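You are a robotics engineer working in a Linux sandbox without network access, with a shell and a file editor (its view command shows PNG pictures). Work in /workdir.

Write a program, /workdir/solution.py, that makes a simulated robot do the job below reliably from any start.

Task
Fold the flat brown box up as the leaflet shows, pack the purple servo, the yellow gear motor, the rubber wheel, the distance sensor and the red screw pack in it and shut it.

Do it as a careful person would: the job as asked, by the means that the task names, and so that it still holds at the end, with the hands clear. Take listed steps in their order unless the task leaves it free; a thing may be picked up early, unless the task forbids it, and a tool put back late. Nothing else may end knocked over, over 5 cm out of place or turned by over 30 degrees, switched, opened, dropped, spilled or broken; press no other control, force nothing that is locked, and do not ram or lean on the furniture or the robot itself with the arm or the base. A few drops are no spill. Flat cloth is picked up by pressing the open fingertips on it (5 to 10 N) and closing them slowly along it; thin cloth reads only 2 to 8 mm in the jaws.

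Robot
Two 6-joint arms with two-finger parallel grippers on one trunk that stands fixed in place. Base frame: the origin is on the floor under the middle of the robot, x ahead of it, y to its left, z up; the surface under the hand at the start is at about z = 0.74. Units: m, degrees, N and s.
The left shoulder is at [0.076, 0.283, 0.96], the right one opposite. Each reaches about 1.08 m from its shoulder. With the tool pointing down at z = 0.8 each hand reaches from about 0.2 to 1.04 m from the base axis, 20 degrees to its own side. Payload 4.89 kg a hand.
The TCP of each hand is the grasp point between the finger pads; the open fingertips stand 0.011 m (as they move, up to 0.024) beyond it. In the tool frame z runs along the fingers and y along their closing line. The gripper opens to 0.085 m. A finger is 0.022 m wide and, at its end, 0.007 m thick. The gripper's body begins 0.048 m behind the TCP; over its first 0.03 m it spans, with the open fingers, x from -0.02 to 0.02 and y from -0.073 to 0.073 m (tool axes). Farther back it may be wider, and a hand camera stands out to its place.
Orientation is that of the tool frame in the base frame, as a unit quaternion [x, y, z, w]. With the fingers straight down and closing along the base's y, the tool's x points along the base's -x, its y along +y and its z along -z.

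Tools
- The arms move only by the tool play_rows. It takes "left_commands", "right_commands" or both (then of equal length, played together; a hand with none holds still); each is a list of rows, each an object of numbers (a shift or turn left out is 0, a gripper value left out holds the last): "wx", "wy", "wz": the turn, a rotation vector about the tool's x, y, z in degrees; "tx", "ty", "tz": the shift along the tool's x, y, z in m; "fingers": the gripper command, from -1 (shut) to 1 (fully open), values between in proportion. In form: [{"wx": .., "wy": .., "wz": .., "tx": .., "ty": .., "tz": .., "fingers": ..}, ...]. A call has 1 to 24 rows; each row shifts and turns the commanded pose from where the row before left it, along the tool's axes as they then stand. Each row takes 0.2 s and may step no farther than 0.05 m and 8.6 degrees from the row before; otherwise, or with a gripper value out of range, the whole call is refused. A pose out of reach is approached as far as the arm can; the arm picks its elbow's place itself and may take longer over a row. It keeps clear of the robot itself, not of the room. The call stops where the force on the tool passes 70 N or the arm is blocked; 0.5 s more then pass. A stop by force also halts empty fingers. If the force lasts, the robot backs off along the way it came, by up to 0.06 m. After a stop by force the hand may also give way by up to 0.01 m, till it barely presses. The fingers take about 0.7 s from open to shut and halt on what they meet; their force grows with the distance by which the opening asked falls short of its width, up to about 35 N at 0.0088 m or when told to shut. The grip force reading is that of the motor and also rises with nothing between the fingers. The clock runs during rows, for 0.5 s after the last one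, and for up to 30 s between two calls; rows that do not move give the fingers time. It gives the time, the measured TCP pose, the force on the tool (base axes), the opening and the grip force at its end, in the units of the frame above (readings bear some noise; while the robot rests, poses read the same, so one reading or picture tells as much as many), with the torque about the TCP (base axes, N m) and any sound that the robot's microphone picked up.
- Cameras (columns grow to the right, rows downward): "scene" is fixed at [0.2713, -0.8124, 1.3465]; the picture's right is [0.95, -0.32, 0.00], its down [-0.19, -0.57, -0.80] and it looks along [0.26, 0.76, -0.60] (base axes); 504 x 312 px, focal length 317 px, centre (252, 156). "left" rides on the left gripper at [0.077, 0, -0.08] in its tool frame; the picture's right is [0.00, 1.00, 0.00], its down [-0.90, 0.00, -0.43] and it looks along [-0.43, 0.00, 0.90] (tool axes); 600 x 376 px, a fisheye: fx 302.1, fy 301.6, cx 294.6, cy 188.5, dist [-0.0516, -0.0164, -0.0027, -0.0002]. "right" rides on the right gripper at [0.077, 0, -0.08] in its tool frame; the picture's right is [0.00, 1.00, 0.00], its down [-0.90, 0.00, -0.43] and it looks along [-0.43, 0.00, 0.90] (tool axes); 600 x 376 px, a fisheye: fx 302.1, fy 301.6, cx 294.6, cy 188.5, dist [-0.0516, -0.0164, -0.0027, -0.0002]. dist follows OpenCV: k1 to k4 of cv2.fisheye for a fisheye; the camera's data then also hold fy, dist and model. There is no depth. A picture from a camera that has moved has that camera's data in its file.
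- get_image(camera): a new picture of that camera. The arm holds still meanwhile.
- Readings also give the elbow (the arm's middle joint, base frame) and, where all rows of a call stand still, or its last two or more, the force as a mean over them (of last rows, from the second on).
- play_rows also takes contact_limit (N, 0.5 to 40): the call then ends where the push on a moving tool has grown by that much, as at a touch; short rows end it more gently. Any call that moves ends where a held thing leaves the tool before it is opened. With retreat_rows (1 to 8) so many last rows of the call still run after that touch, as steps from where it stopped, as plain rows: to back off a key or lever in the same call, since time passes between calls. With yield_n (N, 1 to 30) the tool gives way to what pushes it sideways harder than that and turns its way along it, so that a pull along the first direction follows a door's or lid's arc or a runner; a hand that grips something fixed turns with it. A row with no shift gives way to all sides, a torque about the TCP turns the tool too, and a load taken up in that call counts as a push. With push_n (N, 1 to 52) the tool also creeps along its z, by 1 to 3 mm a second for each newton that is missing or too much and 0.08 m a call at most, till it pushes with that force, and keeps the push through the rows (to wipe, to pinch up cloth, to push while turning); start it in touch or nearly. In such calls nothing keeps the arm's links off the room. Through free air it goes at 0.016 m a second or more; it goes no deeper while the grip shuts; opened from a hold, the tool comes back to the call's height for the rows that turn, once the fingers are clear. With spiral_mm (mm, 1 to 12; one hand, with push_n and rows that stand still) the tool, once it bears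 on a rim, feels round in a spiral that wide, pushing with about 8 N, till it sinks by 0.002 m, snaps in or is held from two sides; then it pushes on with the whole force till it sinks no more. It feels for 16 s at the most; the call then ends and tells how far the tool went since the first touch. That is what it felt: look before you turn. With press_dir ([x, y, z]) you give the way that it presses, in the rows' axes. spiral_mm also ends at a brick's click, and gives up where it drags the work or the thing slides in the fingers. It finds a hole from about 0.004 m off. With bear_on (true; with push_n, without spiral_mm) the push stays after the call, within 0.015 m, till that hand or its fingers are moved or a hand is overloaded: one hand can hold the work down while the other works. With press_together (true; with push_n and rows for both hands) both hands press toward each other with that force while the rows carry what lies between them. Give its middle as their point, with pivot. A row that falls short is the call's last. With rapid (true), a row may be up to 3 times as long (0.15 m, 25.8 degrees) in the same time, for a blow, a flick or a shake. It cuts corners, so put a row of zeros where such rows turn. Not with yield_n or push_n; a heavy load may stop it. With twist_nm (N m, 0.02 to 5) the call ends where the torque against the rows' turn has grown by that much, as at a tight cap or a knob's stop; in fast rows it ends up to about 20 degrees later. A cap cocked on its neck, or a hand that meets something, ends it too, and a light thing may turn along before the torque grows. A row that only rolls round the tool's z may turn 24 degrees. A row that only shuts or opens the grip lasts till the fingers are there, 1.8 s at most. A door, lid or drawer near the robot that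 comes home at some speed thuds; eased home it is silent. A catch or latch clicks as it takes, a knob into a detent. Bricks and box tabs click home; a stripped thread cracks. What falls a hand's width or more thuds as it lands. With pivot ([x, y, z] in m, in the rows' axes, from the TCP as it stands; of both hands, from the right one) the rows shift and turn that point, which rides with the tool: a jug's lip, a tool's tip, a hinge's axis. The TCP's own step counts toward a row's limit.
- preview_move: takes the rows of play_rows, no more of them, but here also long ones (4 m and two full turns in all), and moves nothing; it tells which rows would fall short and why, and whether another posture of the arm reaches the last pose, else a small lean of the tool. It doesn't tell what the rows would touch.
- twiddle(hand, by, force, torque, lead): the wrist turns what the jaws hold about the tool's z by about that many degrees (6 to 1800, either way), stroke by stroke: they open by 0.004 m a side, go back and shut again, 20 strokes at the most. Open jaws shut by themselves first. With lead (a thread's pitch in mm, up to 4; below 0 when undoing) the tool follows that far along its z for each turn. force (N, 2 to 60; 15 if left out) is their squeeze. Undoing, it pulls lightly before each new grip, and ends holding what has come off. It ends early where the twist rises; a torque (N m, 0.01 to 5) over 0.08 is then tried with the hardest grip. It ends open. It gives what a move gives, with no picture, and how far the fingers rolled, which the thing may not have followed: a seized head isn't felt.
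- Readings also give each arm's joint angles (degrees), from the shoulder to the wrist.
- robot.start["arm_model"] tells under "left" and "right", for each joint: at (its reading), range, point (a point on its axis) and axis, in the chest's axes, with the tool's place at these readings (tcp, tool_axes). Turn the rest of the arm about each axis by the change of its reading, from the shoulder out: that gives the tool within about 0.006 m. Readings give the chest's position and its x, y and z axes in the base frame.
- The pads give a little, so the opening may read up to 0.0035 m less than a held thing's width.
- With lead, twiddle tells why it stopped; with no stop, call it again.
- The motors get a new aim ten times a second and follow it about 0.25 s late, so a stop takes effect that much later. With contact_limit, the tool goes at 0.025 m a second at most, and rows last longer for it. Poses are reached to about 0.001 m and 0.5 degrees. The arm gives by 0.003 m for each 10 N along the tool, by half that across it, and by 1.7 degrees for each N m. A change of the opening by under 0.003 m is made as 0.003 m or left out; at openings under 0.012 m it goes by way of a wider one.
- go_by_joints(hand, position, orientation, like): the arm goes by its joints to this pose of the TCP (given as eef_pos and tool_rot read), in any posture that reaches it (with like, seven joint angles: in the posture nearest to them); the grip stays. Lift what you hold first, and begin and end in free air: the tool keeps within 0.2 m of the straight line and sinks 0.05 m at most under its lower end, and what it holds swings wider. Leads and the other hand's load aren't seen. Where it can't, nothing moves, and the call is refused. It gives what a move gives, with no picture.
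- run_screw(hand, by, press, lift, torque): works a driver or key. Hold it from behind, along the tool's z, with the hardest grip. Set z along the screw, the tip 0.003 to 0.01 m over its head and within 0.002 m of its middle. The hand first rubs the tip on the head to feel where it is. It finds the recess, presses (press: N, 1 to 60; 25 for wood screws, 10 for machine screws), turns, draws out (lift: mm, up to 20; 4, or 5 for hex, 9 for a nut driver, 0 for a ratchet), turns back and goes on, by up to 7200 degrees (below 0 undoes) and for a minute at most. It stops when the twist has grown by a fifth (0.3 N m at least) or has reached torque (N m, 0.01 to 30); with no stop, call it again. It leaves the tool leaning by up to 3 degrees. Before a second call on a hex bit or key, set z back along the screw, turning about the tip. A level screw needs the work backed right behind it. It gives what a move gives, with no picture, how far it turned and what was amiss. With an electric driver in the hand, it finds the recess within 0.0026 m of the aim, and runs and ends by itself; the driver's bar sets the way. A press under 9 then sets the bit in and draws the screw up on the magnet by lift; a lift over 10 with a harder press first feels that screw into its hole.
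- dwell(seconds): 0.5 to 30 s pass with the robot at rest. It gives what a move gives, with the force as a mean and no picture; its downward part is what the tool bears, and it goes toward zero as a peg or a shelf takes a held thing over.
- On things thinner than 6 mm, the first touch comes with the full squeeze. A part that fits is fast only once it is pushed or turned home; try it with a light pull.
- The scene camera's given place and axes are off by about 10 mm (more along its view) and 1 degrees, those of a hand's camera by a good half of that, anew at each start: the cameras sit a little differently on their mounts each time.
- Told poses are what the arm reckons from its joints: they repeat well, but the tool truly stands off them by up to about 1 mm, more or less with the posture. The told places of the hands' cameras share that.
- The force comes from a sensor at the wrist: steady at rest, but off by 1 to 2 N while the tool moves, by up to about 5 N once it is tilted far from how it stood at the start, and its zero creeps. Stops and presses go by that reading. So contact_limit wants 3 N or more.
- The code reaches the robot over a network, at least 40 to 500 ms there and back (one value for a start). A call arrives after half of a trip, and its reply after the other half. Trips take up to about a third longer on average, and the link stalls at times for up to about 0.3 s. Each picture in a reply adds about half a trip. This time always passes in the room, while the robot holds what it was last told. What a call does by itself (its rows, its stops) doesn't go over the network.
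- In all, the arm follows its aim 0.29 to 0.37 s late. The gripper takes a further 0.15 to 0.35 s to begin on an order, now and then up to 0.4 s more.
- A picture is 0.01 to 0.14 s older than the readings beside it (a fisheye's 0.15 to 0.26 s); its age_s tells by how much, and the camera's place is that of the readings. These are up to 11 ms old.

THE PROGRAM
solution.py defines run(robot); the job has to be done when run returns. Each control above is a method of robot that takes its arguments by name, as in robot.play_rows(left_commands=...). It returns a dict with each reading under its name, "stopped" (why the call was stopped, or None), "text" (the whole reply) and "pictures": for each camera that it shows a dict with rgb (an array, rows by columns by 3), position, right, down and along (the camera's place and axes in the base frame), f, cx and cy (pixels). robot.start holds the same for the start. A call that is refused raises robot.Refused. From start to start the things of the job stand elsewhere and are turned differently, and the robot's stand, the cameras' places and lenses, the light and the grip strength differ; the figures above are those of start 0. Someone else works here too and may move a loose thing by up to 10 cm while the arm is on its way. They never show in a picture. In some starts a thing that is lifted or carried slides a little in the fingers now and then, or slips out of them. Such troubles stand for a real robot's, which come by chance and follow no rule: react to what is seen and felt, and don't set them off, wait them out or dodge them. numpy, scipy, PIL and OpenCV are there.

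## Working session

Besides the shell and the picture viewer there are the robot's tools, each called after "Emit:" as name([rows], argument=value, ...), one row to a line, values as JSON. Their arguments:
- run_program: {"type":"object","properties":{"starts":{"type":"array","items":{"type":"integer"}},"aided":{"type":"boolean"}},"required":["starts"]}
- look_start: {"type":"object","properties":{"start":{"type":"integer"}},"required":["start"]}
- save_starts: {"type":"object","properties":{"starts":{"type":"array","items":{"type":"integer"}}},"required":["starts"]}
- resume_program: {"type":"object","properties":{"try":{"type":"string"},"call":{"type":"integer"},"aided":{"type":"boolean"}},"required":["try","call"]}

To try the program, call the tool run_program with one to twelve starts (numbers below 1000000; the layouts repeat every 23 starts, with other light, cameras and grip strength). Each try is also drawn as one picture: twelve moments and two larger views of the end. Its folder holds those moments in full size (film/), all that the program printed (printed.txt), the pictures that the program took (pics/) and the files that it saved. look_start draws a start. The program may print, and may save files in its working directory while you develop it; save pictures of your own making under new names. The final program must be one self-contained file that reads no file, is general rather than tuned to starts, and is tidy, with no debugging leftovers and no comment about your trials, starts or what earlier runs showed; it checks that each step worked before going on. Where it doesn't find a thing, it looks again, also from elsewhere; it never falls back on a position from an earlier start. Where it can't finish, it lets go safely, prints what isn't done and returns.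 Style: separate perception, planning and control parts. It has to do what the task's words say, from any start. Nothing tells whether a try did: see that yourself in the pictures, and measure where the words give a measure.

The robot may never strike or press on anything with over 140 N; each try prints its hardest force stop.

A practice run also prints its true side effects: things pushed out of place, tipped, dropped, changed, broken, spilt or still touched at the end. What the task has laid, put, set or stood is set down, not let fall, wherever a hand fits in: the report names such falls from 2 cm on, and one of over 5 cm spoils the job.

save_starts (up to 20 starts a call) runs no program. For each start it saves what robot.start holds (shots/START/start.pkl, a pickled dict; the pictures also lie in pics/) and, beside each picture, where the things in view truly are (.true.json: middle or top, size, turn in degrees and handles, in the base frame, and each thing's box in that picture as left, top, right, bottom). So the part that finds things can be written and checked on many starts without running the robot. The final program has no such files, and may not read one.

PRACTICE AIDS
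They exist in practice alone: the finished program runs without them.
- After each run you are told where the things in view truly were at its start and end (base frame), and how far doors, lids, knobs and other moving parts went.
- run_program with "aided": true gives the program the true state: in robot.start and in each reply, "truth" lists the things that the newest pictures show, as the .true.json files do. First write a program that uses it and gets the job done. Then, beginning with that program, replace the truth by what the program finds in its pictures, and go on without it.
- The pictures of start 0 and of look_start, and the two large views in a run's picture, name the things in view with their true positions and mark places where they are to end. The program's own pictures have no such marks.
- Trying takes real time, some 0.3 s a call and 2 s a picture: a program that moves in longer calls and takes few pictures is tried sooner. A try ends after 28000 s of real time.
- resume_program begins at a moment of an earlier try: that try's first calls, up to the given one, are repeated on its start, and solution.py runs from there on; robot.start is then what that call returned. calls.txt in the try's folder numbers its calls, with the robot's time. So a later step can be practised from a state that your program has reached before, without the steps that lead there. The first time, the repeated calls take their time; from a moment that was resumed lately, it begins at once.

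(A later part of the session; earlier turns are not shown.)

Emit:
run_program(starts=[140,142,156,139,141,143], aided=true)

```text
start 140: the program ran to its end; ended at 1121 s after 615 calls; force stops 0; side effects: none; picture: runs/056_start140/film.png
truly, at the start (base frame, m): flat brown box middle [0.632, -0.138, 0.741], turned -123.0 degrees; purple servo middle [0.573, 0.095, 0.75], turned 143.0 degrees; flat brown box inside top [0.634, -0.139, 0.743], turned -123.0 degrees; yellow gear motor middle [0.389, -0.02, 0.749], turned 55.0 degrees; rubber wheel middle [0.444, 0.041, 0.749], turned -108.0 degrees; distance sensor middle [0.752, 0.115, 0.749], turned 61.0 degrees; red screw pack middle [0.625, 0.193, 0.749], turned -120.0 degrees; flat brown box right side middle [0.57, -0.233, 0.741], turned to -0.0 degrees (shut 90.0, open 0.0); flat brown box right front ear middle [0.476, -0.171, 0.741], turned to -0.0 degrees (shut 90.0, open 0.0); flat brown box right back ear middle [0.664, -0.295, 0.741], turned to 0.0 degrees (shut 90.0, open 0.0); flat brown box left front ear middle [0.6, 0.018, 0.741], turned to -0.0 degrees (shut 90.0, open 0.0); flat brown box front wall middle [0.538, -0.076, 0.741], turned to -0.0 degrees (shut 90.0, open 0.0); flat brown box back wall middle [0.727, -0.201, 0.741], turned to -0.0 degrees (shut 90.0, open 0.0); flat brown box wall top middle [0.513, -0.059, 0.741], turned to -0.0 degrees (shut 90.0, open 0.0); flat brown box inner wall middle [0.488, -0.043, 0.741], turned to -0.0 degrees (shut 90.0, open 0.0); flat brown box left side middle [0.694, -0.044, 0.741], turned to -0.0 degrees (shut 90.0, open 0.0)
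truly, at the end (base frame, m): door lever middle [0.644, 0.589, 1.021], turned to -0.0 degrees (shut 0.0, open 40.0); door middle [0.44, 0.793, 0.999], turned to 0.0 degrees (shut 0.0, open 100.0)
truly, parts that move: flat brown box right side turns from 90 (shut) to 0 (open) degrees: -0 at the start, -0 to 160.3 on the way, 89.3 at the end; flat brown box right front ear turns from 90 (shut) to 0 (open) degrees: -0 at the start, -71.4 to 143.4 on the way, 89.6 at the end; flat brown box right back ear turns from 90 (shut) to 0 (open) degrees: 0 at the start, -71.4 to 171.1 on the way, 89.8 at the end; flat brown box left front ear turns from 90 (shut) to 0 (open) degrees: -0 at the start, -43.6 to 143.9 on the way, 89.6 at the end; flat brown box front wall turns from 90 (shut) to 0 (open) degrees: -0 at the start, -0 to 90.1 on the way, 89.5 at the end; flat brown box back wall turns from 90 (shut) to 0 (open) degrees: -0 at the start, -0.2 to 90.5 on the way, 90.3 at the end; flat brown box wall top turns from 90 (shut) to 0 (open) degrees: -0 at the start, -0 to 128.9 on the way, 83.2 at the end; flat brown box inner wall turns from 90 (shut) to 0 (open) degrees: -0 at the start, -1.6 to 108.6 on the way, 96 at the end
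#36 66s @632,-139,57 e-0.8,0.3,0.0 leaf 973,-94,872 notruth ser 0,0,-0 mot -2,1,2 whe 0,-1,0 sen 2,1,0 pac -1,-1,2
#60 115s fs=82/82 e-1.5,-0.1,0.3
#84 158s ns=82/82 e-0.8,-0.4,0.0
#103 196s ffe=74/73 e-0.2,0.1,-0.2
#122 230s nfe=75/74 e0.1,-0.0,-0.1
#141 263s fbe=54/54 e-0.4,0.1,-0.1
#160 297s nbe=54/54 e-0.5,0.3,-0.1
#185 343s BAD fw=0/0 wt=0/1 e-0.1,0.3,-0.3
#201 slip
#215 395s fw=5/6 wt=70/66 e-0.2,0.3,-0.3
#239 438s fw=46/46 e-0.8,0.6,-0.4
  258 l 4r -0.3,67.7,41.9 F -3,-1,2 g44.8 stopped in row 2 ( stopped in row 2 (left hand): the held thing left the tool; the comman
  260 l 4r 0.4,66.4,27.5 F -1,0,2 g43.6 stopped in row 4 (le stopped in row 4 (left hand): the held thing left the tool; the comman
#271 489s fw=90/90 e-2.3,0.0,0.2
#292 529s fbe=90/88 e-0.5,0.6,-0.0
#311 562s nbe=90/88 e-0.5,0.1,-0.0
#327 slip
#333 slip
#339 slip
#353 647s fw=85/87 e-0.9,1.1,0.2
#377 693s nw=90/90 e-1.1,1.6,0.5
#401 736s f=49/51 e-0.3,2.8,0.2
#417 drag left (0, 0, -10)
#439 806s l=17/21 e-0.8,0.7,0.1
#460 852s bw=34/-0 l=30/28 e-1.1,2.5,0.1
#478 884s servo l off -2,4 z3 yaw 1 tilt 0
#496 914s motor l off 1,4 z3 yaw -0 tilt 0
#512 TROUBLE the rubber wheel does not stay in place
#549 993s wheel l off 0,1 z3 yaw -108 tilt 0
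  563 l 7r -2.7,12.5,12.2 F 0,-1,1 g15.6 stopped in row 7 (l stopped in row 7 (left hand): the force on the tool changed by as much
#566 1020s sensor l off 2,4 z3 yaw -0 tilt 0
  580 l 7r -45.8,40.7,14.0 F -0,-0,1 g34.0 stopped in row 6  stopped in row 6 (left hand): the force on the tool changed by as much
#583 1050s pack l off 3,1 z3 yaw -180 tilt 0
#613 box moved 17 e0.2,-0.4,0.1
#613 1111s bw=89/90 l=94/90 e0.2,-0.4,0.1
The box is folded, packed and shut.
calls 615 sim 1121s real 1279s cpu 53s

start 142: the program ran to its end; ended at 759 s after 382 calls; force stops 0; side effects: none; picture: runs/056_start142/film.png
truly, at the start (base frame, m): flat brown box middle [0.739, -0.155, 0.741], turned 168.0 degrees; purple servo middle [0.604, 0.093, 0.75], turned -44.0 degrees; flat brown box inside top [0.738, -0.157, 0.743], turned 168.0 degrees; yellow gear motor middle [0.983, -0.015, 0.749], turned 12.0 degrees; rubber wheel middle [0.709, 0.099, 0.749], turned -69.0 degrees; distance sensor middle [0.938, -0.117, 0.749], turned -22.0 degrees; red screw pack middle [0.782, 0.116, 0.749], turned -60.0 degrees; flat brown box right lid wing middle [0.59, -0.353, 0.741], turned to 0.0 degrees (shut 90.0, open 0.0); flat brown box right back ear middle [0.604, -0.241, 0.741], turned to 0.0 degrees (shut 90.0, open 0.0); flat brown box lid middle [0.691, -0.371, 0.741], turned to 0.0 degrees (shut 90.0, open 0.0); flat brown box back wall middle [0.714, -0.266, 0.741], turned to -0.0 degrees (shut 90.0, open 0.0); flat brown box lid flap middle [0.669, -0.472, 0.741], turned to 0.0 degrees (shut 90.0, open 0.0); flat brown box right side middle [0.628, -0.131, 0.741], turned to -0.0 degrees (shut 90.0, open 0.0); flat brown box left lid wing middle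 [0.79, -0.397, 0.741], turned to 0.0 degrees (shut 90.0, open 0.0); flat brown box left back ear middle [0.825, -0.29, 0.741], turned to 0.0 degrees (shut 90.0, open 0.0); flat brown box right front ear middle [0.652, -0.021, 0.741], turned to -0.0 degrees (shut 90.0, open 0.0)
truly, at the end (base frame, m): flat brown box middle [0.721, -0.19, 0.741], turned 168.0 degrees; purple servo middle [0.604, 0.093, 0.75], turned -44.0 degrees; flat brown box inside top [0.721, -0.191, 0.743], turned 168.0 degrees; yellow gear motor middle [0.983, -0.015, 0.749], turned 12.0 degrees; rubber wheel middle [0.709, 0.099, 0.749], turned -69.0 degrees; distance sensor middle [0.938, -0.117, 0.749], turned -22.0 degrees; red screw pack middle [0.782, 0.116, 0.749], turned -60.0 degrees; flat brown box right lid wing middle [0.573, -0.387, 0.742], turned to 0.0 degrees (shut 90.0, open 0.0); flat brown box lid flap middle [0.652, -0.507, 0.742], turned to 0.0 degrees (shut 90.0, open 0.0)
truly, parts that move: flat brown box right lid wing turns from 90 (shut) to 0 (open) degrees: 0 at the start, 0 to 0 on the way, 0 at the end; flat brown box right back ear turns from 90 (shut) to 0 (open) degrees: 0 at the start, -53.9 to 111.1 on the way, 56.2 at the end; flat brown box lid turns from 90 (shut) to 0 (open) degrees: 0 at the start, -0.1 to 0 on the way, -0 at the end; flat brown box back wall turns from 90 (shut) to 0 (open) degrees: -0 at the start, -0 to 0.3 on the way, 0 at the end; flat brown box lid flap turns from 90 (shut) to 0 (open) degrees: 0 at the start, 0 to 0 on the way, 0 at the end; flat brown box right side turns from 90 (shut) to 0 (open) degrees: -0 at the start, -0 to 155 on the way, 74.2 at the end; flat brown box left lid wing turns from 90 (shut) to 0 (open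) degrees: 0 at the start, 0 to 0.1 on the way, 0.1 at the end; flat brown box left back ear turns from 90 (shut) to 0 (open) degrees: 0 at the start, -33.6 to 110.3 on the way, 55.8 at the end
#33 64s @739,-154,-12 e0.1,1.0,-0.0 leaf 1083,-280,872 notruth ser -2,0,-1 mot 2,1,0 whe -2,0,0 sen 2,3,-0 pac -3,1,2
#50 slip
#64 136s fs=81/81 e0.1,1.4,-0.0
#88 185s ns=83/82 e0.2,1.2,0.2
#104 drag right (0, -40, 0)
#124 264s ffe=74/74 e-0.6,1.3,-0.0
#144 312s nfe=75/75 e0.6,0.6,0.1
#163 351s fbe=56/56 e0.0,0.9,0.1
#182 389s nbe=56/56 e0.1,1.3,0.1
#198 slip
#212 451s BAD fw=37/39 wt=24/20 e0.6,0.7,0.0
#232 492s BAD fw=40/41 wt=25/20 e0.5,0.7,-0.0
#247 drag right (0, 0, 0)
#259 drag right (0, 0, 0)
#271 drag right (0, 0, 0)
#284 drag right (0, 0, 0)
#284 TROUBLE the box does not stay in place
#321 drag right (0, 0, 0)
#333 drag right (0, 0, 0)
#345 drag right (0, 0, 0)
#358 drag right (0, 0, 0)
#358 TROUBLE the box does not stay in place
#379 TROUBLE the box does not stay in place
Not done, as the box does not stay in place: lock the front wall; fold the wings, the flap and the back wall; pack the purple servo; pack the yellow gear motor; pack the rubber wheel; pack the distance sensor; pack the red screw pack; shut the lid
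calls 382 sim 759s real 798s cpu 62s

start 156: the program ran to its end; ended at 533 s after 259 calls; force stops 0; side effects: none; picture: runs/056_start156/film.png
truly, at the start (base frame, m): flat brown box middle [0.651, -0.154, 0.741], turned -103.0 degrees; purple servo middle [0.424, 0.001, 0.75], turned 129.0 degrees; flat brown box inside top [0.653, -0.155, 0.743], turned -103.0 degrees; yellow gear motor middle [0.506, 0.108, 0.749], turned -153.0 degrees; rubber wheel middle [0.387, -0.052, 0.749], turned -146.0 degrees; distance sensor middle [0.634, 0.138, 0.749], turned -124.0 degrees; red screw pack middle [0.571, 0.218, 0.749], turned 144.0 degrees; flat brown box right side middle [0.626, -0.265, 0.741], turned to -0.0 degrees (shut 90.0, open 0.0); flat brown box right front ear middle [0.516, -0.239, 0.741], turned to -0.0 degrees (shut 90.0, open 0.0); flat brown box front wall middle [0.541, -0.129, 0.741], turned to -0.0 degrees (shut 90.0, open 0.0); flat brown box wall top middle [0.512, -0.122, 0.741], turned to -0.0 degrees (shut 90.0, open 0.0); flat brown box inner wall middle [0.483, -0.115, 0.741], turned to -0.0 degrees (shut 90.0, open 0.0); flat brown box right back ear middle [0.735, -0.29, 0.741], turned to 0.0 degrees (shut 90.0, open 0.0); flat brown box back wall middle [0.762, -0.18, 0.741], turned to -0.0 degrees (shut 90.0, open 0.0); flat brown box left side middle [0.677, -0.044, 0.741], turned to -0.0 degrees (shut 90.0, open 0.0); flat brown box left front ear middle [0.568, -0.019, 0.741], turned to -0.0 degrees (shut 90.0, open 0.0)
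truly, at the end (base frame, m): flat brown box middle [0.631, -0.149, 0.741], turned -103.0 degrees; purple servo middle [0.424, 0.001, 0.75], turned 129.0 degrees; flat brown box inside top [0.633, -0.15, 0.743], turned -103.0 degrees; yellow gear motor middle [0.506, 0.108, 0.749], turned -153.0 degrees; rubber wheel middle [0.387, -0.052, 0.749], turned -146.0 degrees; distance sensor middle [0.634, 0.138, 0.749], turned -124.0 degrees; red screw pack middle [0.571, 0.218, 0.749], turned 144.0 degrees; door lever middle [0.644, 0.66, 1.021], turned to -0.0 degrees (shut 0.0, open 40.0); door middle [0.44, 0.864, 0.999], turned to 0.0 degrees (shut 0.0, open 100.0)
truly, parts that move: flat brown box right side turns from 90 (shut) to 0 (open) degrees: -0 at the start, -0 to 160.1 on the way, 72.2 at the end; flat brown box right front ear turns from 90 (shut) to 0 (open) degrees: -0 at the start, -70.8 to 143.3 on the way, 73.7 at the end; flat brown box front wall turns from 90 (shut) to 0 (open) degrees: -0 at the start, -0 to 84.3 on the way, 44 at the end; flat brown box wall top turns from 90 (shut) to 0 (open) degrees: -0 at the start, -0 to 21.6 on the way, 21.5 at the end; flat brown box inner wall turns from 90 (shut) to 0 (open) degrees: -0 at the start, -1.4 to 12.4 on the way, 2.3 at the end; flat brown box right back ear turns from 90 (shut) to 0 (open) degrees: 0 at the start, -70.7 to 108.1 on the way, 54.3 at the end; flat brown box back wall turns from 90 (shut) to 0 (open) degrees: -0 at the start, -0 to 0.4 on the way, 0 at the end; flat brown box left side turns from 90 (shut) to 0 (open) degrees: -0 at the start, -0 to 152.3 on the way, 71 at the end
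#36 69s @652,-154,77 e0.5,-0.1,-0.0 leaf 936,28,872 notruth ser 2,1,-2 mot 1,-2,2 whe -0,-1,0 sen -2,-2,-0 pac 3,-1,0
#61 125s fs=82/82 e0.4,-0.7,0.1
#85 170s ns=84/82 e0.4,-0.2,0.1
#104 209s ffe=75/74 e0.5,-0.2,0.2
#123 245s nfe=75/74 e0.6,-0.1,0.0
#142 279s fbe=54/54 e0.4,-0.3,0.1
#162 322s nbe=55/54 e0.9,-0.0,0.0
#179 slip
#193 387s BAD fw=37/38 wt=24/21 e0.7,-0.5,0.1
#213 424s BAD fw=40/41 wt=25/21 e0.5,-0.4,0.1
#234 470s BAD fw=41/42 wt=25/21 e0.6,0.0,-0.2
#256 520s BAD fw=42/44 wt=26/22 e0.3,-0.2,0.0
#256 TROUBLE it did not hold
Not done, as it did not hold: lock the front wall; fold the wings, the flap and the back wall; pack the purple servo; pack the yellow gear motor; pack the rubber wheel; pack the distance sensor; pack the red screw pack; shut the lid
calls 259 sim 533s real 568s cpu 27s

start 139: the program ran to its end; ended at 652 s after 269 calls; force stops 0; side effects: none; picture: runs/056_start139/film.png
truly, at the start (base frame, m): flat brown box middle [0.432, -0.228, 0.741], turned -176.0 degrees; purple servo middle [0.319, 0.013, 0.75], turned -12.0 degrees; flat brown box inside top [0.432, -0.23, 0.743], turned -176.0 degrees; yellow gear motor middle [0.402, 0.032, 0.749], turned -97.0 degrees; rubber wheel middle [0.552, 0.039, 0.749], turned 135.0 degrees; distance sensor middle [0.652, -0.05, 0.749], turned -29.0 degrees; red screw pack middle [0.643, -0.203, 0.749], turned -178.0 degrees; box leaflet middle [0.781, -0.47, 0.873], turned -84.0 degrees; flat brown box inner wall middle [0.42, -0.056, 0.741], turned to -0.0 degrees (shut 90.0, open 0.0); flat brown box left front ear middle [0.537, -0.108, 0.741], turned to -0.0 degrees (shut 90.0, open 0.0); flat brown box left lid wing middle [0.549, -0.446, 0.741],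 turned to 0.0 degrees (shut 90.0, open 0.0); flat brown box wall top middle [0.422, -0.085, 0.741], turned to -0.0 degrees (shut 90.0, open 0.0); flat brown box left back ear middle [0.552, -0.333, 0.741], turned to 0.0 degrees (shut 90.0, open 0.0); flat brown box front wall middle [0.424, -0.115, 0.741], turned to -0.0 degrees (shut 90.0, open 0.0); flat brown box lid middle [0.446, -0.449, 0.741], turned to 0.0 degrees (shut 90.0, open 0.0); flat brown box back wall middle [0.439, -0.341, 0.741], turned to -0.0 degrees (shut 90.0, open 0.0)
truly, at the end (base frame, m): flat brown box middle [0.396, -0.226, 0.741], turned -175.0 degrees; purple servo middle [0.319, 0.013, 0.75], turned -12.0 degrees; flat brown box inside top [0.396, -0.228, 0.743], turned -175.0 degrees; yellow gear motor middle [0.402, 0.032, 0.749], turned -97.0 degrees; rubber wheel middle [0.552, 0.039, 0.749], turned 135.0 degrees; distance sensor middle [0.652, -0.05, 0.749], turned -29.0 degrees; red screw pack middle [0.643, -0.203, 0.749], turned -178.0 degrees; flat brown box lid flap middle [0.426, -0.549, 0.741], turned to 0.0 degrees (shut 90.0, open 0.0); flat brown box lid middle [0.416, -0.446, 0.742], turned to -0.1 degrees (shut 90.0, open 0.0); flat brown box right lid wing middle [0.314, -0.459, 0.742], turned to 0.0 degrees (shut 90.0, open 0.0); flat brown box left lid wing middle [0.519, -0.441, 0.742], turned to 0.0 degrees (shut 90.0, open 0.0); flat brown box right back ear middle [0.334, -0.332, 0.774], turned to 55.3 degrees (shut 90.0, open 0.0); flat brown box left back ear middle [0.475, -0.319, 0.773], turned to 55.6 degrees (shut 90.0, open 0.0); flat brown box back wall middle [0.406, -0.339, 0.742], turned to 0.1 degrees (shut 90.0, open 0.0)
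truly, parts that move: flat brown box inner wall turns from 90 (shut) to 0 (open) degrees: -0 at the start, -1.6 to 13 on the way, 1.9 at the end; flat brown box left front ear turns from 90 (shut) to 0 (open) degrees: -0 at the start, -39.4 to 142.1 on the way, 74.4 at the end; flat brown box left lid wing turns from 90 (shut) to 0 (open) degrees: 0 at the start, 0 to 0 on the way, 0 at the end; flat brown box wall top turns from 90 (shut) to 0 (open) degrees: -0 at the start, -0 to 22.7 on the way, 22.7 at the end; flat brown box left back ear turns from 90 (shut) to 0 (open) degrees: 0 at the start, -39.3 to 109 on the way, 55.6 at the end; flat brown box front wall turns from 90 (shut) to 0 (open) degrees: -0 at the start, -0 to 84.1 on the way, 44.4 at the end; flat brown box lid turns from 90 (shut) to 0 (open) degrees: 0 at the start, -0.3 to 0 on the way, -0.1 at the end; flat brown box back wall turns from 90 (shut) to 0 (open) degrees: -0 at the start, -0 to 0.3 on the way, 0.1 at the end
#32 71s @431,-228,4 e-0.4,0.4,-0.1 leaf 1,4,0 ser -2,1,-2 mot -3,-1,2 whe 1,-2,0 sen 0,2,-1 pac -1,-1,1
#57 134s fs=82/82 e-1.0,-0.4,0.0
#84 207s ns=82/82 e0.0,1.0,-0.1
#103 251s ffe=75/74 e0.0,0.2,0.0
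#122 293s nfe=76/76 e0.2,0.0,0.1
#141 337s fbe=56/56 e-0.1,0.8,-0.2
#160 386s nbe=55/56 e-0.4,0.2,0.1
#176 slip
#190 457s BAD fw=38/40 wt=26/21 e0.0,-0.3,0.1
#210 501s BAD fw=40/42 wt=26/21 e0.3,-0.2,-0.1
#231 556s BAD fw=41/42 wt=26/22 e-0.4,0.6,-0.2
#246 drag left (-25, 0, 0)
#267 639s BAD fw=43/44 wt=27/23 e0.4,0.4,-0.1
#267 TROUBLE it did not hold
Not done, as it did not hold: lock the front wall; fold the wings, the flap and the back wall; pack the purple servo; pack the yellow gear motor; pack the rubber wheel; pack the distance sensor; pack the red screw pack; shut the lid
calls 269 sim 652s real 639s cpu 35s

start 141: the program ran to its end; ended at 1307 s after 587 calls; force stops 0; side effects: none; picture: runs/056_start141/film.png
truly, at the start (base frame, m): flat brown box middle [0.437, -0.19, 0.741], turned 160.0 degrees; purple servo middle [0.299, 0.079, 0.75], turned -141.0 degrees; flat brown box inside top [0.437, -0.191, 0.743], turned 160.0 degrees; yellow gear motor middle [0.526, 0.159, 0.749], turned 7.0 degrees; rubber wheel middle [0.384, 0.111, 0.749], turned -125.0 degrees; distance sensor middle [0.684, -0.036, 0.749], turned -44.0 degrees; red screw pack middle [0.616, 0.077, 0.749], turned -167.0 degrees; box leaflet middle [0.786, -0.393, 0.873], turned -94.0 degrees; flat brown box left side middle [0.544, -0.228, 0.741], turned to -0.0 degrees (shut 90.0, open 0.0); door lever middle [0.972, 0.361, 1.021], turned to -0.0 degrees (shut 0.0, open 40.0); flat brown box left back ear middle [0.505, -0.334, 0.741], turned to 0.0 degrees (shut 90.0, open 0.0); flat brown box left front ear middle [0.582, -0.123, 0.741], turned to -0.0 degrees (shut 90.0, open 0.0); flat brown box back wall middle [0.399, -0.296, 0.741],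 turned to -0.0 degrees (shut 90.0, open 0.0); flat brown box left lid wing middle [0.457, -0.436, 0.741], turned to 0.0 degrees (shut 90.0, open 0.0); flat brown box front wall middle [0.476, -0.083, 0.741], turned to -0.0 degrees (shut 90.0, open 0.0); flat brown box wall top middle [0.486, -0.055, 0.741], turned to -0.0 degrees (shut 90.0, open 0.0)
truly, at the end (base frame, m): 
truly, parts that move: flat brown box left side turns from 90 (shut) to 0 (open) degrees: -0 at the start, -0 to 150.3 on the way, 89.4 at the end; door lever turns from 0 (shut) to 40 (open) degrees: -0 at the start, -0 to -0 on the way, -0 at the end; flat brown box left back ear turns from 90 (shut) to 0 (open) degrees: 0 at the start, -36.8 to 168.3 on the way, 89.8 at the end; flat brown box left front ear turns from 90 (shut) to 0 (open) degrees: -0 at the start, -36.8 to 143.8 on the way, 89.6 at the end; flat brown box back wall turns from 90 (shut) to 0 (open) degrees: -0 at the start, -0.2 to 90.5 on the way, 90.3 at the end; flat brown box left lid wing turns from 90 (shut) to 0 (open) degrees: 0 at the start, 0 to 169.1 on the way, 88.7 at the end; flat brown box front wall turns from 90 (shut) to 0 (open) degrees: -0 at the start, -0 to 90.8 on the way, 89.5 at the end; flat brown box wall top turns from 90 (shut) to 0 (open) degrees: -0 at the start, -0 to 126.9 on the way, 84.3 at the end
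#33 66s @438,-189,-20 e0.7,0.6,0.0 leaf 4,6,0 ser -1,-1,0 mot 2,4,4 whe -2,-2,0 sen 1,4,2 pac -2,-1,-1
#58 126s fs=82/81 e-0.2,-0.6,0.0
#85 189s ns=84/84 e0.7,1.5,0.1
#104 229s ffe=75/75 e0.5,0.4,-0.1
#123 268s nfe=75/74 e0.6,-0.0,0.0
#142 310s fbe=54/55 e0.2,1.0,0.4
#161 353s nbe=55/56 e0.2,1.1,0.1
#178 slip
#192 420s fw=7/8 wt=70/66 e1.2,0.9,-0.1
#216 469s fw=46/48 e0.7,0.2,-0.2
  237 l 5r -0.5,65.8,15.3 F -0,-0,-0 g43.6 stopped in row 4  stopped in row 4 (left hand): the held thing left the tool; the comman
  240 l 4r 0.8,82.2,11.0 F 0,0,-0 g13.6 heard: click, click  stopped in row 4 (left hand): the held thing left the tool; the comman
#248 531s fw=90/90 e0.5,1.3,-0.2
#268 575s fbe=89/88 e0.9,0.5,0.0
#287 615s nbe=88/87 e1.7,1.0,-0.1
#304 slip
#318 688s fw=89/89 e1.0,1.5,-0.2
#334 box moved 3 e3.9,19.0,3.2
#334 drag left (25, 80, 0)
#352 slip
#366 823s nw=86/88 e0.8,0.7,-0.1
#390 874s f=50/52 e-0.7,2.0,0.5
#410 919s l=16/20 e-0.5,1.7,0.1
#431 969s bw=36/-0 l=31/31 e0.3,1.2,-0.6
  447 l 7r 41.5,-46.4,11.3 F -0,0,1 g36.4 stopped in row 7 ( stopped in row 7 (left hand): the force on the tool changed by as much
#450 1013s servo l off -3,3 z3 yaw -0 tilt 0
#468 1047s motor l off 1,3 z3 yaw 0 tilt 0
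#498 1103s wheel l off 0,2 z3 yaw -140 tilt 0
#533 1181s sensor l off 0,3 z3 yaw 0 tilt 0
  551 l 7r -45.2,40.5,13.5 F -1,0,0 g34.0 stopped in row 6 ( stopped in row 6 (left hand): the force on the tool changed by as much
#554 1224s pack l off 1,0 z3 yaw 180 tilt 0
#584 box moved 18 e-0.5,-0.1,0.1
#584 1292s bw=91/90 l=93/91 e-0.5,-0.1,0.1
The box is folded, packed and shut.
calls 587 sim 1307s real 1472s cpu 91s

start 143: the program ran to its end; ended at 1396 s after 671 calls; force stops 0; side effects: none; picture: runs/056_start143/film.png
truly, at the start (base frame, m): flat brown box middle [0.46, -0.107, 0.741], turned 175.0 degrees; purple servo middle [0.454, 0.155, 0.75], turned 118.0 degrees; flat brown box inside top [0.46, -0.108, 0.743], turned 175.0 degrees; yellow gear motor middle [0.686, 0.105, 0.749], turned 116.0 degrees; rubber wheel middle [0.651, -0.064, 0.749], turned 118.0 degrees; distance sensor middle [0.569, 0.145, 0.749], turned -106.0 degrees; red screw pack middle [0.767, 0.035, 0.749], turned 118.0 degrees; flat brown box left back ear middle [0.562, -0.229, 0.741], turned to 0.0 degrees (shut 90.0, open 0.0); flat brown box left lid wing middle [0.541, -0.34, 0.741], turned to 0.0 degrees (shut 90.0, open 0.0); flat brown box back wall middle [0.45, -0.219, 0.741], turned to -0.0 degrees (shut 90.0, open 0.0); flat brown box lid middle [0.439, -0.327, 0.741], turned to 0.0 degrees (shut 90.0, open 0.0); flat brown box left side middle [0.573, -0.117, 0.741], turned to -0.0 degrees (shut 90.0, open 0.0); flat brown box inner wall middle [0.477, 0.065, 0.741], turned to -0.0 degrees (shut 90.0, open 0.0); flat brown box wall top middle [0.474, 0.036, 0.741], turned to -0.0 degrees (shut 90.0, open 0.0); box leaflet middle [0.829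, -0.309, 0.873], turned -95.0 degrees; flat brown box lid flap middle [0.429, -0.43, 0.741], turned to 0.0 degrees (shut 90.0, open 0.0)
truly, at the end (base frame, m): 
truly, parts that move: flat brown box left back ear turns from 90 (shut) to 0 (open) degrees: 0 at the start, -36.7 to 170.1 on the way, 89.8 at the end; flat brown box left lid wing turns from 90 (shut) to 0 (open) degrees: 0 at the start, 0 to 168.2 on the way, 88.3 at the end; flat brown box back wall turns from 90 (shut) to 0 (open) degrees: -0 at the start, -0.2 to 90.5 on the way, 90.2 at the end; flat brown box lid turns from 90 (shut) to 0 (open) degrees: 0 at the start, -0.2 to 91.1 on the way, 91.1 at the end; flat brown box left side turns from 90 (shut) to 0 (open) degrees: -0 at the start, -0 to 150.3 on the way, 89.4 at the end; flat brown box inner wall turns from 90 (shut) to 0 (open) degrees: -0 at the start, -1.6 to 109 on the way, 97.9 at the end; flat brown box wall top turns from 90 (shut) to 0 (open) degrees: -0 at the start, -0 to 126.7 on the way, 81.3 at the end; flat brown box lid flap turns from 90 (shut) to 0 (open) degrees: 0 at the start, 0 to 134.4 on the way, 89.1 at the end
#34 64s @461,-107,-5 e0.7,-0.0,0.1 leaf 1,11,0 ser 0,-2,0 mot 0,-2,4 whe -1,-2,0 sen -1,2,1 pac -0,-4,0
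#59 120s fs=82/81 e-0.1,-0.7,0.0
#83 166s ns=84/83 e1.0,-0.4,0.1
#102 211s ffe=75/74 e0.6,-0.2,0.0
#121 252s nfe=76/75 e0.6,-0.1,0.1
#140 291s fbe=56/56 e0.6,0.1,0.1
#159 334s nbe=54/54 e0.9,-0.2,-0.0
#175 slip
#181 slip
#187 slip
#201 425s BAD fw=13/6 wt=10/22 e1.2,-1.0,-0.0
#225 469s fw=6/7 wt=71/65 e1.0,-0.3,-0.1
#249 518s fw=46/48 e0.2,-0.9,-0.2
  270 l 5r -0.8,66.4,19.7 F 1,-0,1 g44.0 stopped in row 3 (l stopped in row 3 (left hand): the held thing left the tool; the comman
#275 TROUBLE the inner wall did not go home
  310 l 4r -0.7,75.4,11.2 F -1,-1,-1 g25.9 stopped in row 4  stopped in row 4 (left hand): the held thing left the tool; the comman
#319 665s fw=90/90 e0.0,-0.4,-0.1
#339 708s fbe=89/89 e0.5,0.4,-0.0
#358 749s nbe=89/88 e0.3,0.1,-0.2
#374 slip
#380 slip
#386 slip
#400 840s fw=89/88 e-0.3,0.6,0.2
#419 slip
#433 916s nw=87/89 e0.6,0.4,0.3
#457 964s f=49/52 e-0.2,2.0,0.6
#477 1008s l=17/17 e-0.5,0.5,0.1
#498 1056s bw=35/-0 l=28/28 e-1.4,-0.0,0.2
  513 l 7r 41.9,-46.1,10.9 F -0,0,1 g36.5 stopped in row 7 ( stopped in row 7 (left hand): the force on the tool changed by as much
#516 1093s servo l off -3,2 z3 yaw -0 tilt 0
  530 l 7r 46.3,27.9,11.7 F 0,0,1 g21.9 stopped in row 7 (le stopped in row 7 (left hand): the force on the tool changed by as much
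#533 1124s motor l off -1,1 z3 yaw 1 tilt 0
#545 TROUBLE the rubber wheel does not stay in place
#569 TROUBLE the rubber wheel does not stay in place
  602 l 7r -30.2,-35.9,9.9 F 0,-0,1 g41.6 stopped in row 7 ( stopped in row 7 (left hand): the force on the tool changed by as much
#605 1252s wheel l off -2,1 z3 yaw 6 tilt 0
  619 l 7r -2.6,13.3,12.5 F 1,-1,1 g15.1 stopped in row 7 (l stopped in row 7 (left hand): the force on the tool changed by as much
#622 1285s sensor l off -0,3 z3 yaw 180 tilt 0
  636 l 7r -45.8,40.7,13.9 F 0,-1,1 g34.0 stopped in row 5 ( stopped in row 5 (left hand): the force on the tool changed by as much
#639 1317s pack l off -1,0 z3 yaw 0 tilt 0
#669 box moved 17 e0.1,-1.1,0.2
#669 1384s bw=89/90 l=93/91 e0.1,-1.1,0.2
The box is folded, packed and shut.
calls 671 sim 1396s real 1553s cpu 68s
```

```bash
cd /workdir/runs && sh() { echo "== $1"; awk -v a=$2 -v b=$3 '{n=$1; sub("#","",n); if ((n+0>=a && n+0<=b)) print substr($0,1,100)}' $1/log.txt; }; sh 056_start156 170 193; sh 056_start141 169 192; sh 054_start35 162 185; sh 056_start140 170 185; grep -h "plan wt" 056*/log.txt 054*/log.txt
```

```text
== 056_start156
  170 r 7r 0.5,-49.8,14.3 F 1,-0,-0 g0.0 
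  171 r 10rP 0.6,-49.9,6.5 F -1,12,46 g0.0 
  172 r 4rP 0.6,-49.9,6.5 F 1,-2,43 g0.0 
  173 l 4r 0.2,214.1,62.5 F 0,0,1 g0.0 
  174 l 8r -0.1,214.2,7.0 F 0,0,0 g0.0 
  175 l 2r 0.0,214.1,2.0 F 0,0,0 g0.0 
  176 l 9r -0.2,214.0,-0.1 F 1,-1,4 g0.0 
  177 l 2r -0.2,214.5,0.4 F 0,0,0 g0.0 
  178 l 8r -0.1,208.0,0.5 F 1,19,3 g0.0 
  179 l 7r 0.5,175.2,72.1 F 1,1,-0 g0.0 
#179 slip
  180 l 3r 0.5,214.1,71.8 F 0,0,0 g0.0 
  181 l 11r -1.0,213.6,2.2 F 1,0,1 g0.0 
  182 l 9r -1.0,213.8,-0.2 F 2,1,4 g0.0 
  183 l 2r -0.5,213.8,0.2 F 0,0,0 g0.0 
  184 l 8r -1.1,207.8,0.3 F 0,20,3 g0.0 
  185 l 7r -0.5,176.0,72.3 F 0,4,1 g0.0 
  186 l 11r -1.0,104.9,40.6 F -0,3,1 g0.0 
  187 l 12r -0.7,194.4,60.2 F 0,0,0 g0.0 
  188 l 4r -0.7,194.1,129.9 F 0,0,-0 g0.0 
  189 r 4r 0.1,-45.2,10.3 F 1,-1,-1 g0.0 
  190 r 6r -0.1,-45.2,129.8 F 1,-0,-1 g0.0 
#193 box moved 3 e0.7,-0.5,0.1
#193 387s BAD fw=37/38 wt=24/21 e0.7,-0.5,0.1
== 056_start141
  169 r 7r -0.0,-50.5,13.3 F -1,1,-0 g0.0 
  170 r 10rP 0.0,-50.4,6.7 F -9,-3,46 g0.0 
  171 r 4rP -0.1,-50.3,6.6 F -1,-1,43 g0.0 
  172 l 4r -1.2,214.0,62.6 F -1,0,0 g0.0 
  173 l 8r -0.6,214.5,7.0 F 0,0,0 g0.0 
  174 l 2r -0.9,214.6,2.5 F 0,0,-0 g0.0 
  175 l 9r -1.3,214.8,-0.3 F 1,0,2 g0.0 
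  176 l 2r -0.9,214.8,-0.1 F -1,1,-0 g0.0 
  177 l 8r -1.2,207.5,-0.1 F -0,17,0 g0.0 
  178 l 6r -1.1,173.7,72.5 F 0,0,-0 g0.0 
#178 slip
  179 l 4r -0.7,214.2,72.7 F -1,0,-0 g0.0 
  180 l 11r -0.3,214.5,2.0 F -0,1,0 g0.0 
  181 l 9r 0.4,214.6,-0.5 F 0,1,4 g0.0 
  182 l 2r -0.2,214.6,-0.3 F -0,0,-0 g0.0 
  183 l 8r -0.2,207.3,-0.1 F 1,17,0 g0.0 
  184 l 6r -0.2,174.7,71.9 F 1,3,-1 g0.0 
  185 l 11r 0.2,104.8,41.1 F 0,4,2 g0.0 
  186 l 12r 0.1,195.4,60.3 F -1,1,-0 g0.0 
  187 l 4r -0.4,195.4,130.2 F 0,1,-1 g0.0 
  188 r 4r -3.6,-51.9,16.7 F -1,1,-1 g0.0 
  189 r 6r -4.0,-52.0,130.5 F -0,1,-1 g0.0 
#192 box moved 2 e1.2,0.9,-0.1
#192 420s fw=7/8 wt=70/66 e1.2,0.9,-0.1
== 054_start35
  162 r 4r -0.4,-25.6,61.4 F 1,1,0 g0.0 
  163 r 7r -0.3,-25.4,13.4 F 0,1,-0 g0.0 
  164 r 10rP -0.5,-25.6,6.7 F -9,-1,44 g0.0 
  165 l 4r -0.2,214.2,62.3 F 0,-0,1 g0.0 
  166 l 8r -0.3,214.6,6.8 F 1,0,0 g0.0 
  167 l 2r -0.2,214.1,2.3 F 0,-1,1 g0.0 
  168 l 6r -0.3,214.1,-0.1 F -0,-2,7 g0.0 
  169 l 3r -0.0,214.3,-0.1 F 2,-0,2 g0.0 
  170 l 8r -0.5,208.4,0.2 F -1,20,5 g0.0 
  171 l 7r -0.2,175.8,71.7 F 0,0,-0 g0.0 
#171 slip
  172 l 3r -0.4,214.0,72.1 F 1,-1,0 g0.0 
  173 l 11r -0.2,214.2,2.7 F 0,-0,0 g0.0 
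  174 l 6r 0.2,214.2,-0.1 F -2,-0,7 g0.0 
  175 l 3r -0.6,213.9,0.2 F 0,0,1 g0.0 
  176 l 8r -0.4,208.0,0.0 F -0,19,2 g0.0 
  177 l 7r -0.3,175.9,72.2 F -1,3,1 g0.0 
  178 l 11r -0.0,105.0,41.7 F 1,3,2 g0.0 
  179 l 12r 0.2,195.6,60.9 F 0,-0,-0 g0.0 
  180 l 4r -0.3,196.1,131.1 F 0,-0,-0 g0.0 
  181 r 4r -0.9,-25.2,16.7 F -0,1,-1 g0.0 
  182 r 6r -0.9,-25.6,129.9 F -0,1,-0 g0.0 
#185 337s fw=8 wt=64 @443,-159,-13.7
== 056_start140
  170 r 4rP 0.3,-25.3,6.1 F -0,0,45 g0.0 
  171 l 4r 0.2,213.6,62.1 F -1,1,1 g0.0 
  172 l 8r 0.8,213.9,6.5 F -0,0,1 g0.0 
  173 l 2r 0.6,214.0,1.6 F -0,-0,1 g0.0 
  174 l 9r 0.3,213.8,-0.1 F -2,1,5 g0.0 
  175 l 2r 0.6,213.8,-0.1 F -1,0,3 g0.0 
  176 l 8r 0.6,207.9,0.2 F 1,23,8 g0.0 
  177 l 7r -0.1,176.6,71.5 F 0,0,0 g0.0 
  178 l 11r 0.6,104.6,40.3 F -1,1,1 g0.0 
  179 l 12r 0.2,195.2,59.7 F -0,0,0 g0.0 
  180 l 4r 0.3,195.2,129.7 F -1,0,0 g0.0 
  181 r 4r -3.1,-20.9,11.7 F 1,-0,-1 g0.0 
  182 r 6r -2.8,-20.2,130.9 F 0,-0,-0 g0.0 
#185 box moved 2 e-0.1,0.3,-0.3
#185 343s BAD fw=0/0 wt=0/1 e-0.1,0.3,-0.3
 plan wt l at -12,214,7 z0.0,0.0,-1.0 aid 0,-25 z0.0,0.4,-0.9
 plan wt l at -12,214,7 z0.0,0.0,-1.0 aid 0,-50 z0.0,0.4,-0.9
 plan wt r at -12,214,9 z0.3,0.0,-0.9 aid 25,30 z-0.4,0.0,-0.9
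 plan wt l at -12,214,7 z0.0,0.0,-1.0 aid 0,-25 z-0.3,0.3,-0.9
 plan wt l at 0,214,7 z0.0,0.0,-1.0 aid 0,-25 z0.0,0.4,-0.9
 plan wt l at 0,214,7 z0.0,0.0,-1.0 aid 0,-25 z0.0,0.4,-0.9
 plan wt l at 0,214,7 z0.0,0.0,-1.0 aid 0,-50 z-0.4,0.0,-0.9
 plan wt l at 0,214,7 z0.0,0.0,-1.0 aid 0,-25 z-0.3,0.3,-0.9
 plan wt l at 0,214,7 z0.0,0.0,-1.0 aid 0,-25 z-0.3,0.3,-0.9
 plan wt l at 0,214,7 z0.0,0.0,-1.0 aid 0,-50 z-0.4,0.0,-0.9
 plan wt l at 0,214,7 z0.0,0.0,-1.0 aid 0,-50 z-0.4,0.0,-0.9
 plan wt l at 0,214,7 z0.0,0.0,-1.0 aid 0,-50 z0.4,-0.0,-0.9
 plan wt l at 0,214,7 z0.0,0.0,-1.0 aid 0,-50 z0.4,-0.0,-0.9
 plan wt r at 0,214,7 z0.0,0.0,-1.0 aid 0,-50 z-0.4,0.0,-0.9
 plan wt l at 0,214,7 z0.0,0.0,-1.0 aid 0,-25 z0.0,0.4,-0.9
 plan wt l at 0,214,7 z0.0,0.0,-1.0 aid 0,-50 z-0.4,0.0,-0.9
 plan wt l at 0,214,7 z0.0,0.0,-1.0 aid 0,-50 z0.4,-0.0,-0.9
 plan wt l at 0,214,7 z0.0,0.0,-1.0 aid 0,0 z0.3,0.3,-0.9
 plan wt l at 0,214,7 z0.0,0.0,-1.0 aid 0,-25 z-0.3,0.3,-0.9
 plan wt l at 0,214,7 z0.0,0.0,-1.0 aid 0,-50 z0.4,-0.0,-0.9
 plan wt l at 0,214,7 z0.0,0.0,-1.0 aid 0,-25 z-0.3,0.3,-0.9
```

```bash
cd /workdir/runs && cat > ../dev/lifts.py <<'EOF'
import sys, glob, re
for f in [g for a in sys.argv[1:] for g in sorted(glob.glob(f'/workdir/runs/{a}*/log.txt'))]:
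    L = open(f).read().split('\n'); lab = ''
    for i, l in enumerate(L):
        if l.startswith(' plan'): lab = l.split(); 
        m = re.match(r'  \d+ (\w) (\d+)r (\S+) F (\S+)', l)
        if m and lab and lab[1] in ('fs', 'ns', 'wt', 'fw', 'nw', 'f') and i + 3 < len(L):
            z = float(m[3].split(',')[2]); n = re.match(r'  \d+ (\w) (\d+)r (\S+) F (\S+)', L[i + 1])
            if n and z < 1.5 and float(n[3].split(',')[2]) > 20:
                p = [re.match(r'  \d+ (\w) (\d+)r (\S+) F (\S+)', x) for x in L[i - 2:i + 2]]
                print(f[14:26], lab[1], lab[2], lab[5], ' | '.join(f"{q[3].split(',')[2]} F{q[4]}" for q in p), 'SLIP' if 'slip' in L[i + 2] else '')
EOF
python3 ../dev/lifts.py 054 056 | grep -E " (fw|nw|f) " | cut -c10-
```

```text
29/ fw l z0.0,0.0,-1.0 0.4 F-2,-2,7 | 0.7 F0,0,0 | 0.8 F0,15,3 | 37.0 F1,3,-2 
29/ nw r z-0.0,-0.3,-0.9 -0.1 F1,1,0 | 0.2 F1,0,0 | 0.5 F-14,1,2 | 30.4 F-10,-1,2 
29/ f r z0.0,0.0,-1.0 -0.2 F-2,1,8 | -0.1 F-0,1,1 | 0.2 F-2,-20,1 | 31.0 F-1,-9,3 
32/ fw l z0.0,0.0,-1.0 0.1 F-0,1,7 | 0.3 F0,1,-0 | 0.4 F0,20,4 | 36.7 F-0,3,-2 
32/ f r z0.0,0.0,-1.0 -0.3 F-2,1,6 | -0.3 F-2,1,4 | -0.2 F-0,-13,2 | 31.3 F-0,-10,5 
35/ fw l z0.0,0.0,-1.0 -0.3 F-2,3,7 | -0.3 F-1,2,2 | 0.0 F-1,14,4 | 36.4 F0,3,-2 
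35/ fw r z0.0,0.0,-1.0 -0.2 F-4,-0,10 | -0.2 F-2,0,4 | 0.5 F16,1,-1 | 29.9 F12,0,3 
35/ nw l z-0.0,-0.3,-0.9 1.3 F-0,1,3 | 1.6 F1,1,0 | 1.4 F-15,3,2 | 31.0 F-9,3,2 
35/ f r z0.0,0.0,-1.0 0.1 F-3,1,7 | 0.1 F-1,-0,1 | 0.1 F-2,-18,-0 | 31.4 F-1,-11,4 
40/ fw l z0.0,0.0,-1.0 0.2 F-3,1,11 | 0.2 F-1,-0,3 | 0.1 F-1,12,4 | 35.6 F1,2,-1 
40/ f r z0.0,0.0,-1.0 -0.1 F-2,1,8 | 0.0 F1,-1,2 | 0.3 F-1,-25,2 | 30.9 F2,-11,4 
42/ fw l z0.0,0.0,-1.0 -0.2 F-1,1,8 | -0.2 F1,-0,3 | -0.2 F-2,14,5 | 35.0 F-0,2,-2 
42/ fw r z0.0,0.0,-1.0 -0.5 F-3,-1,9 | -0.5 F1,0,3 | 0.4 F18,-1,1 | 30.4 F12,-2,5 
42/ nw r z-0.0,-0.3,-0.9 1.2 F1,-2,7 | 1.2 F-1,-1,4 | 1.1 F-17,-1,8 | 30.3 F-11,-2,4 
42/ f r z0.0,0.0,-1.0 -0.1 F-2,-1,9 | -0.1 F-1,-1,3 | 0.0 F-1,-19,2 | 30.7 F0,-11,5 
140 fw l z0.0,0.0,-1.0 0.2 F-1,2,5 | 0.5 F-0,1,1 | 0.7 F1,11,2 | 36.8 F0,4,0 
140 nw r z0.0,0.0,-1.0 -0.6 F-1,1,3 | -0.6 F-0,0,1 | -0.4 F-17,1,2 | 29.4 F-12,2,4 
140 f r z0.0,0.0,-1.0 -0.8 F-2,1,4 | -0.8 F-1,1,3 | 0.2 F1,-17,-0 | 31.4 F0,-9,4 
141 fw l z0.0,0.0,-1.0 -0.4 F-3,1,5 | -0.3 F-2,1,3 | -0.3 F0,14,3 | 35.3 F-1,3,-2 
141 nw l z-0.0,-0.3,-0.9 0.9 F-1,-0,4 | 2.4 F0,1,-0 | 1.4 F-16,2,1 | 31.0 F0,0,-1 SLIP
141 nw l z-0.0,-0.3,-0.9 0.7 F1,-0,3 | 0.9 F1,-0,-1 | 1.3 F-14,3,2 | 29.7 F-4,2,-2 
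141 f r z0.0,0.0,-1.0 -0.2 F-2,3,5 | 0.2 F0,-0,0 | 0.7 F0,-21,0 | 31.5 F0,-8,3 
143 fw l z0.0,0.0,-1.0 -0.1 F0,1,4 | 0.1 F-0,0,0 | 0.4 F-4,18,4 | 36.2 F-0,3,-2 
143 f r z0.0,0.0,-1.0 -0.3 F1,-0,5 | -0.3 F1,-0,3 | 0.2 F-1,-19,1 | 30.8 F-3,-10,5 
```

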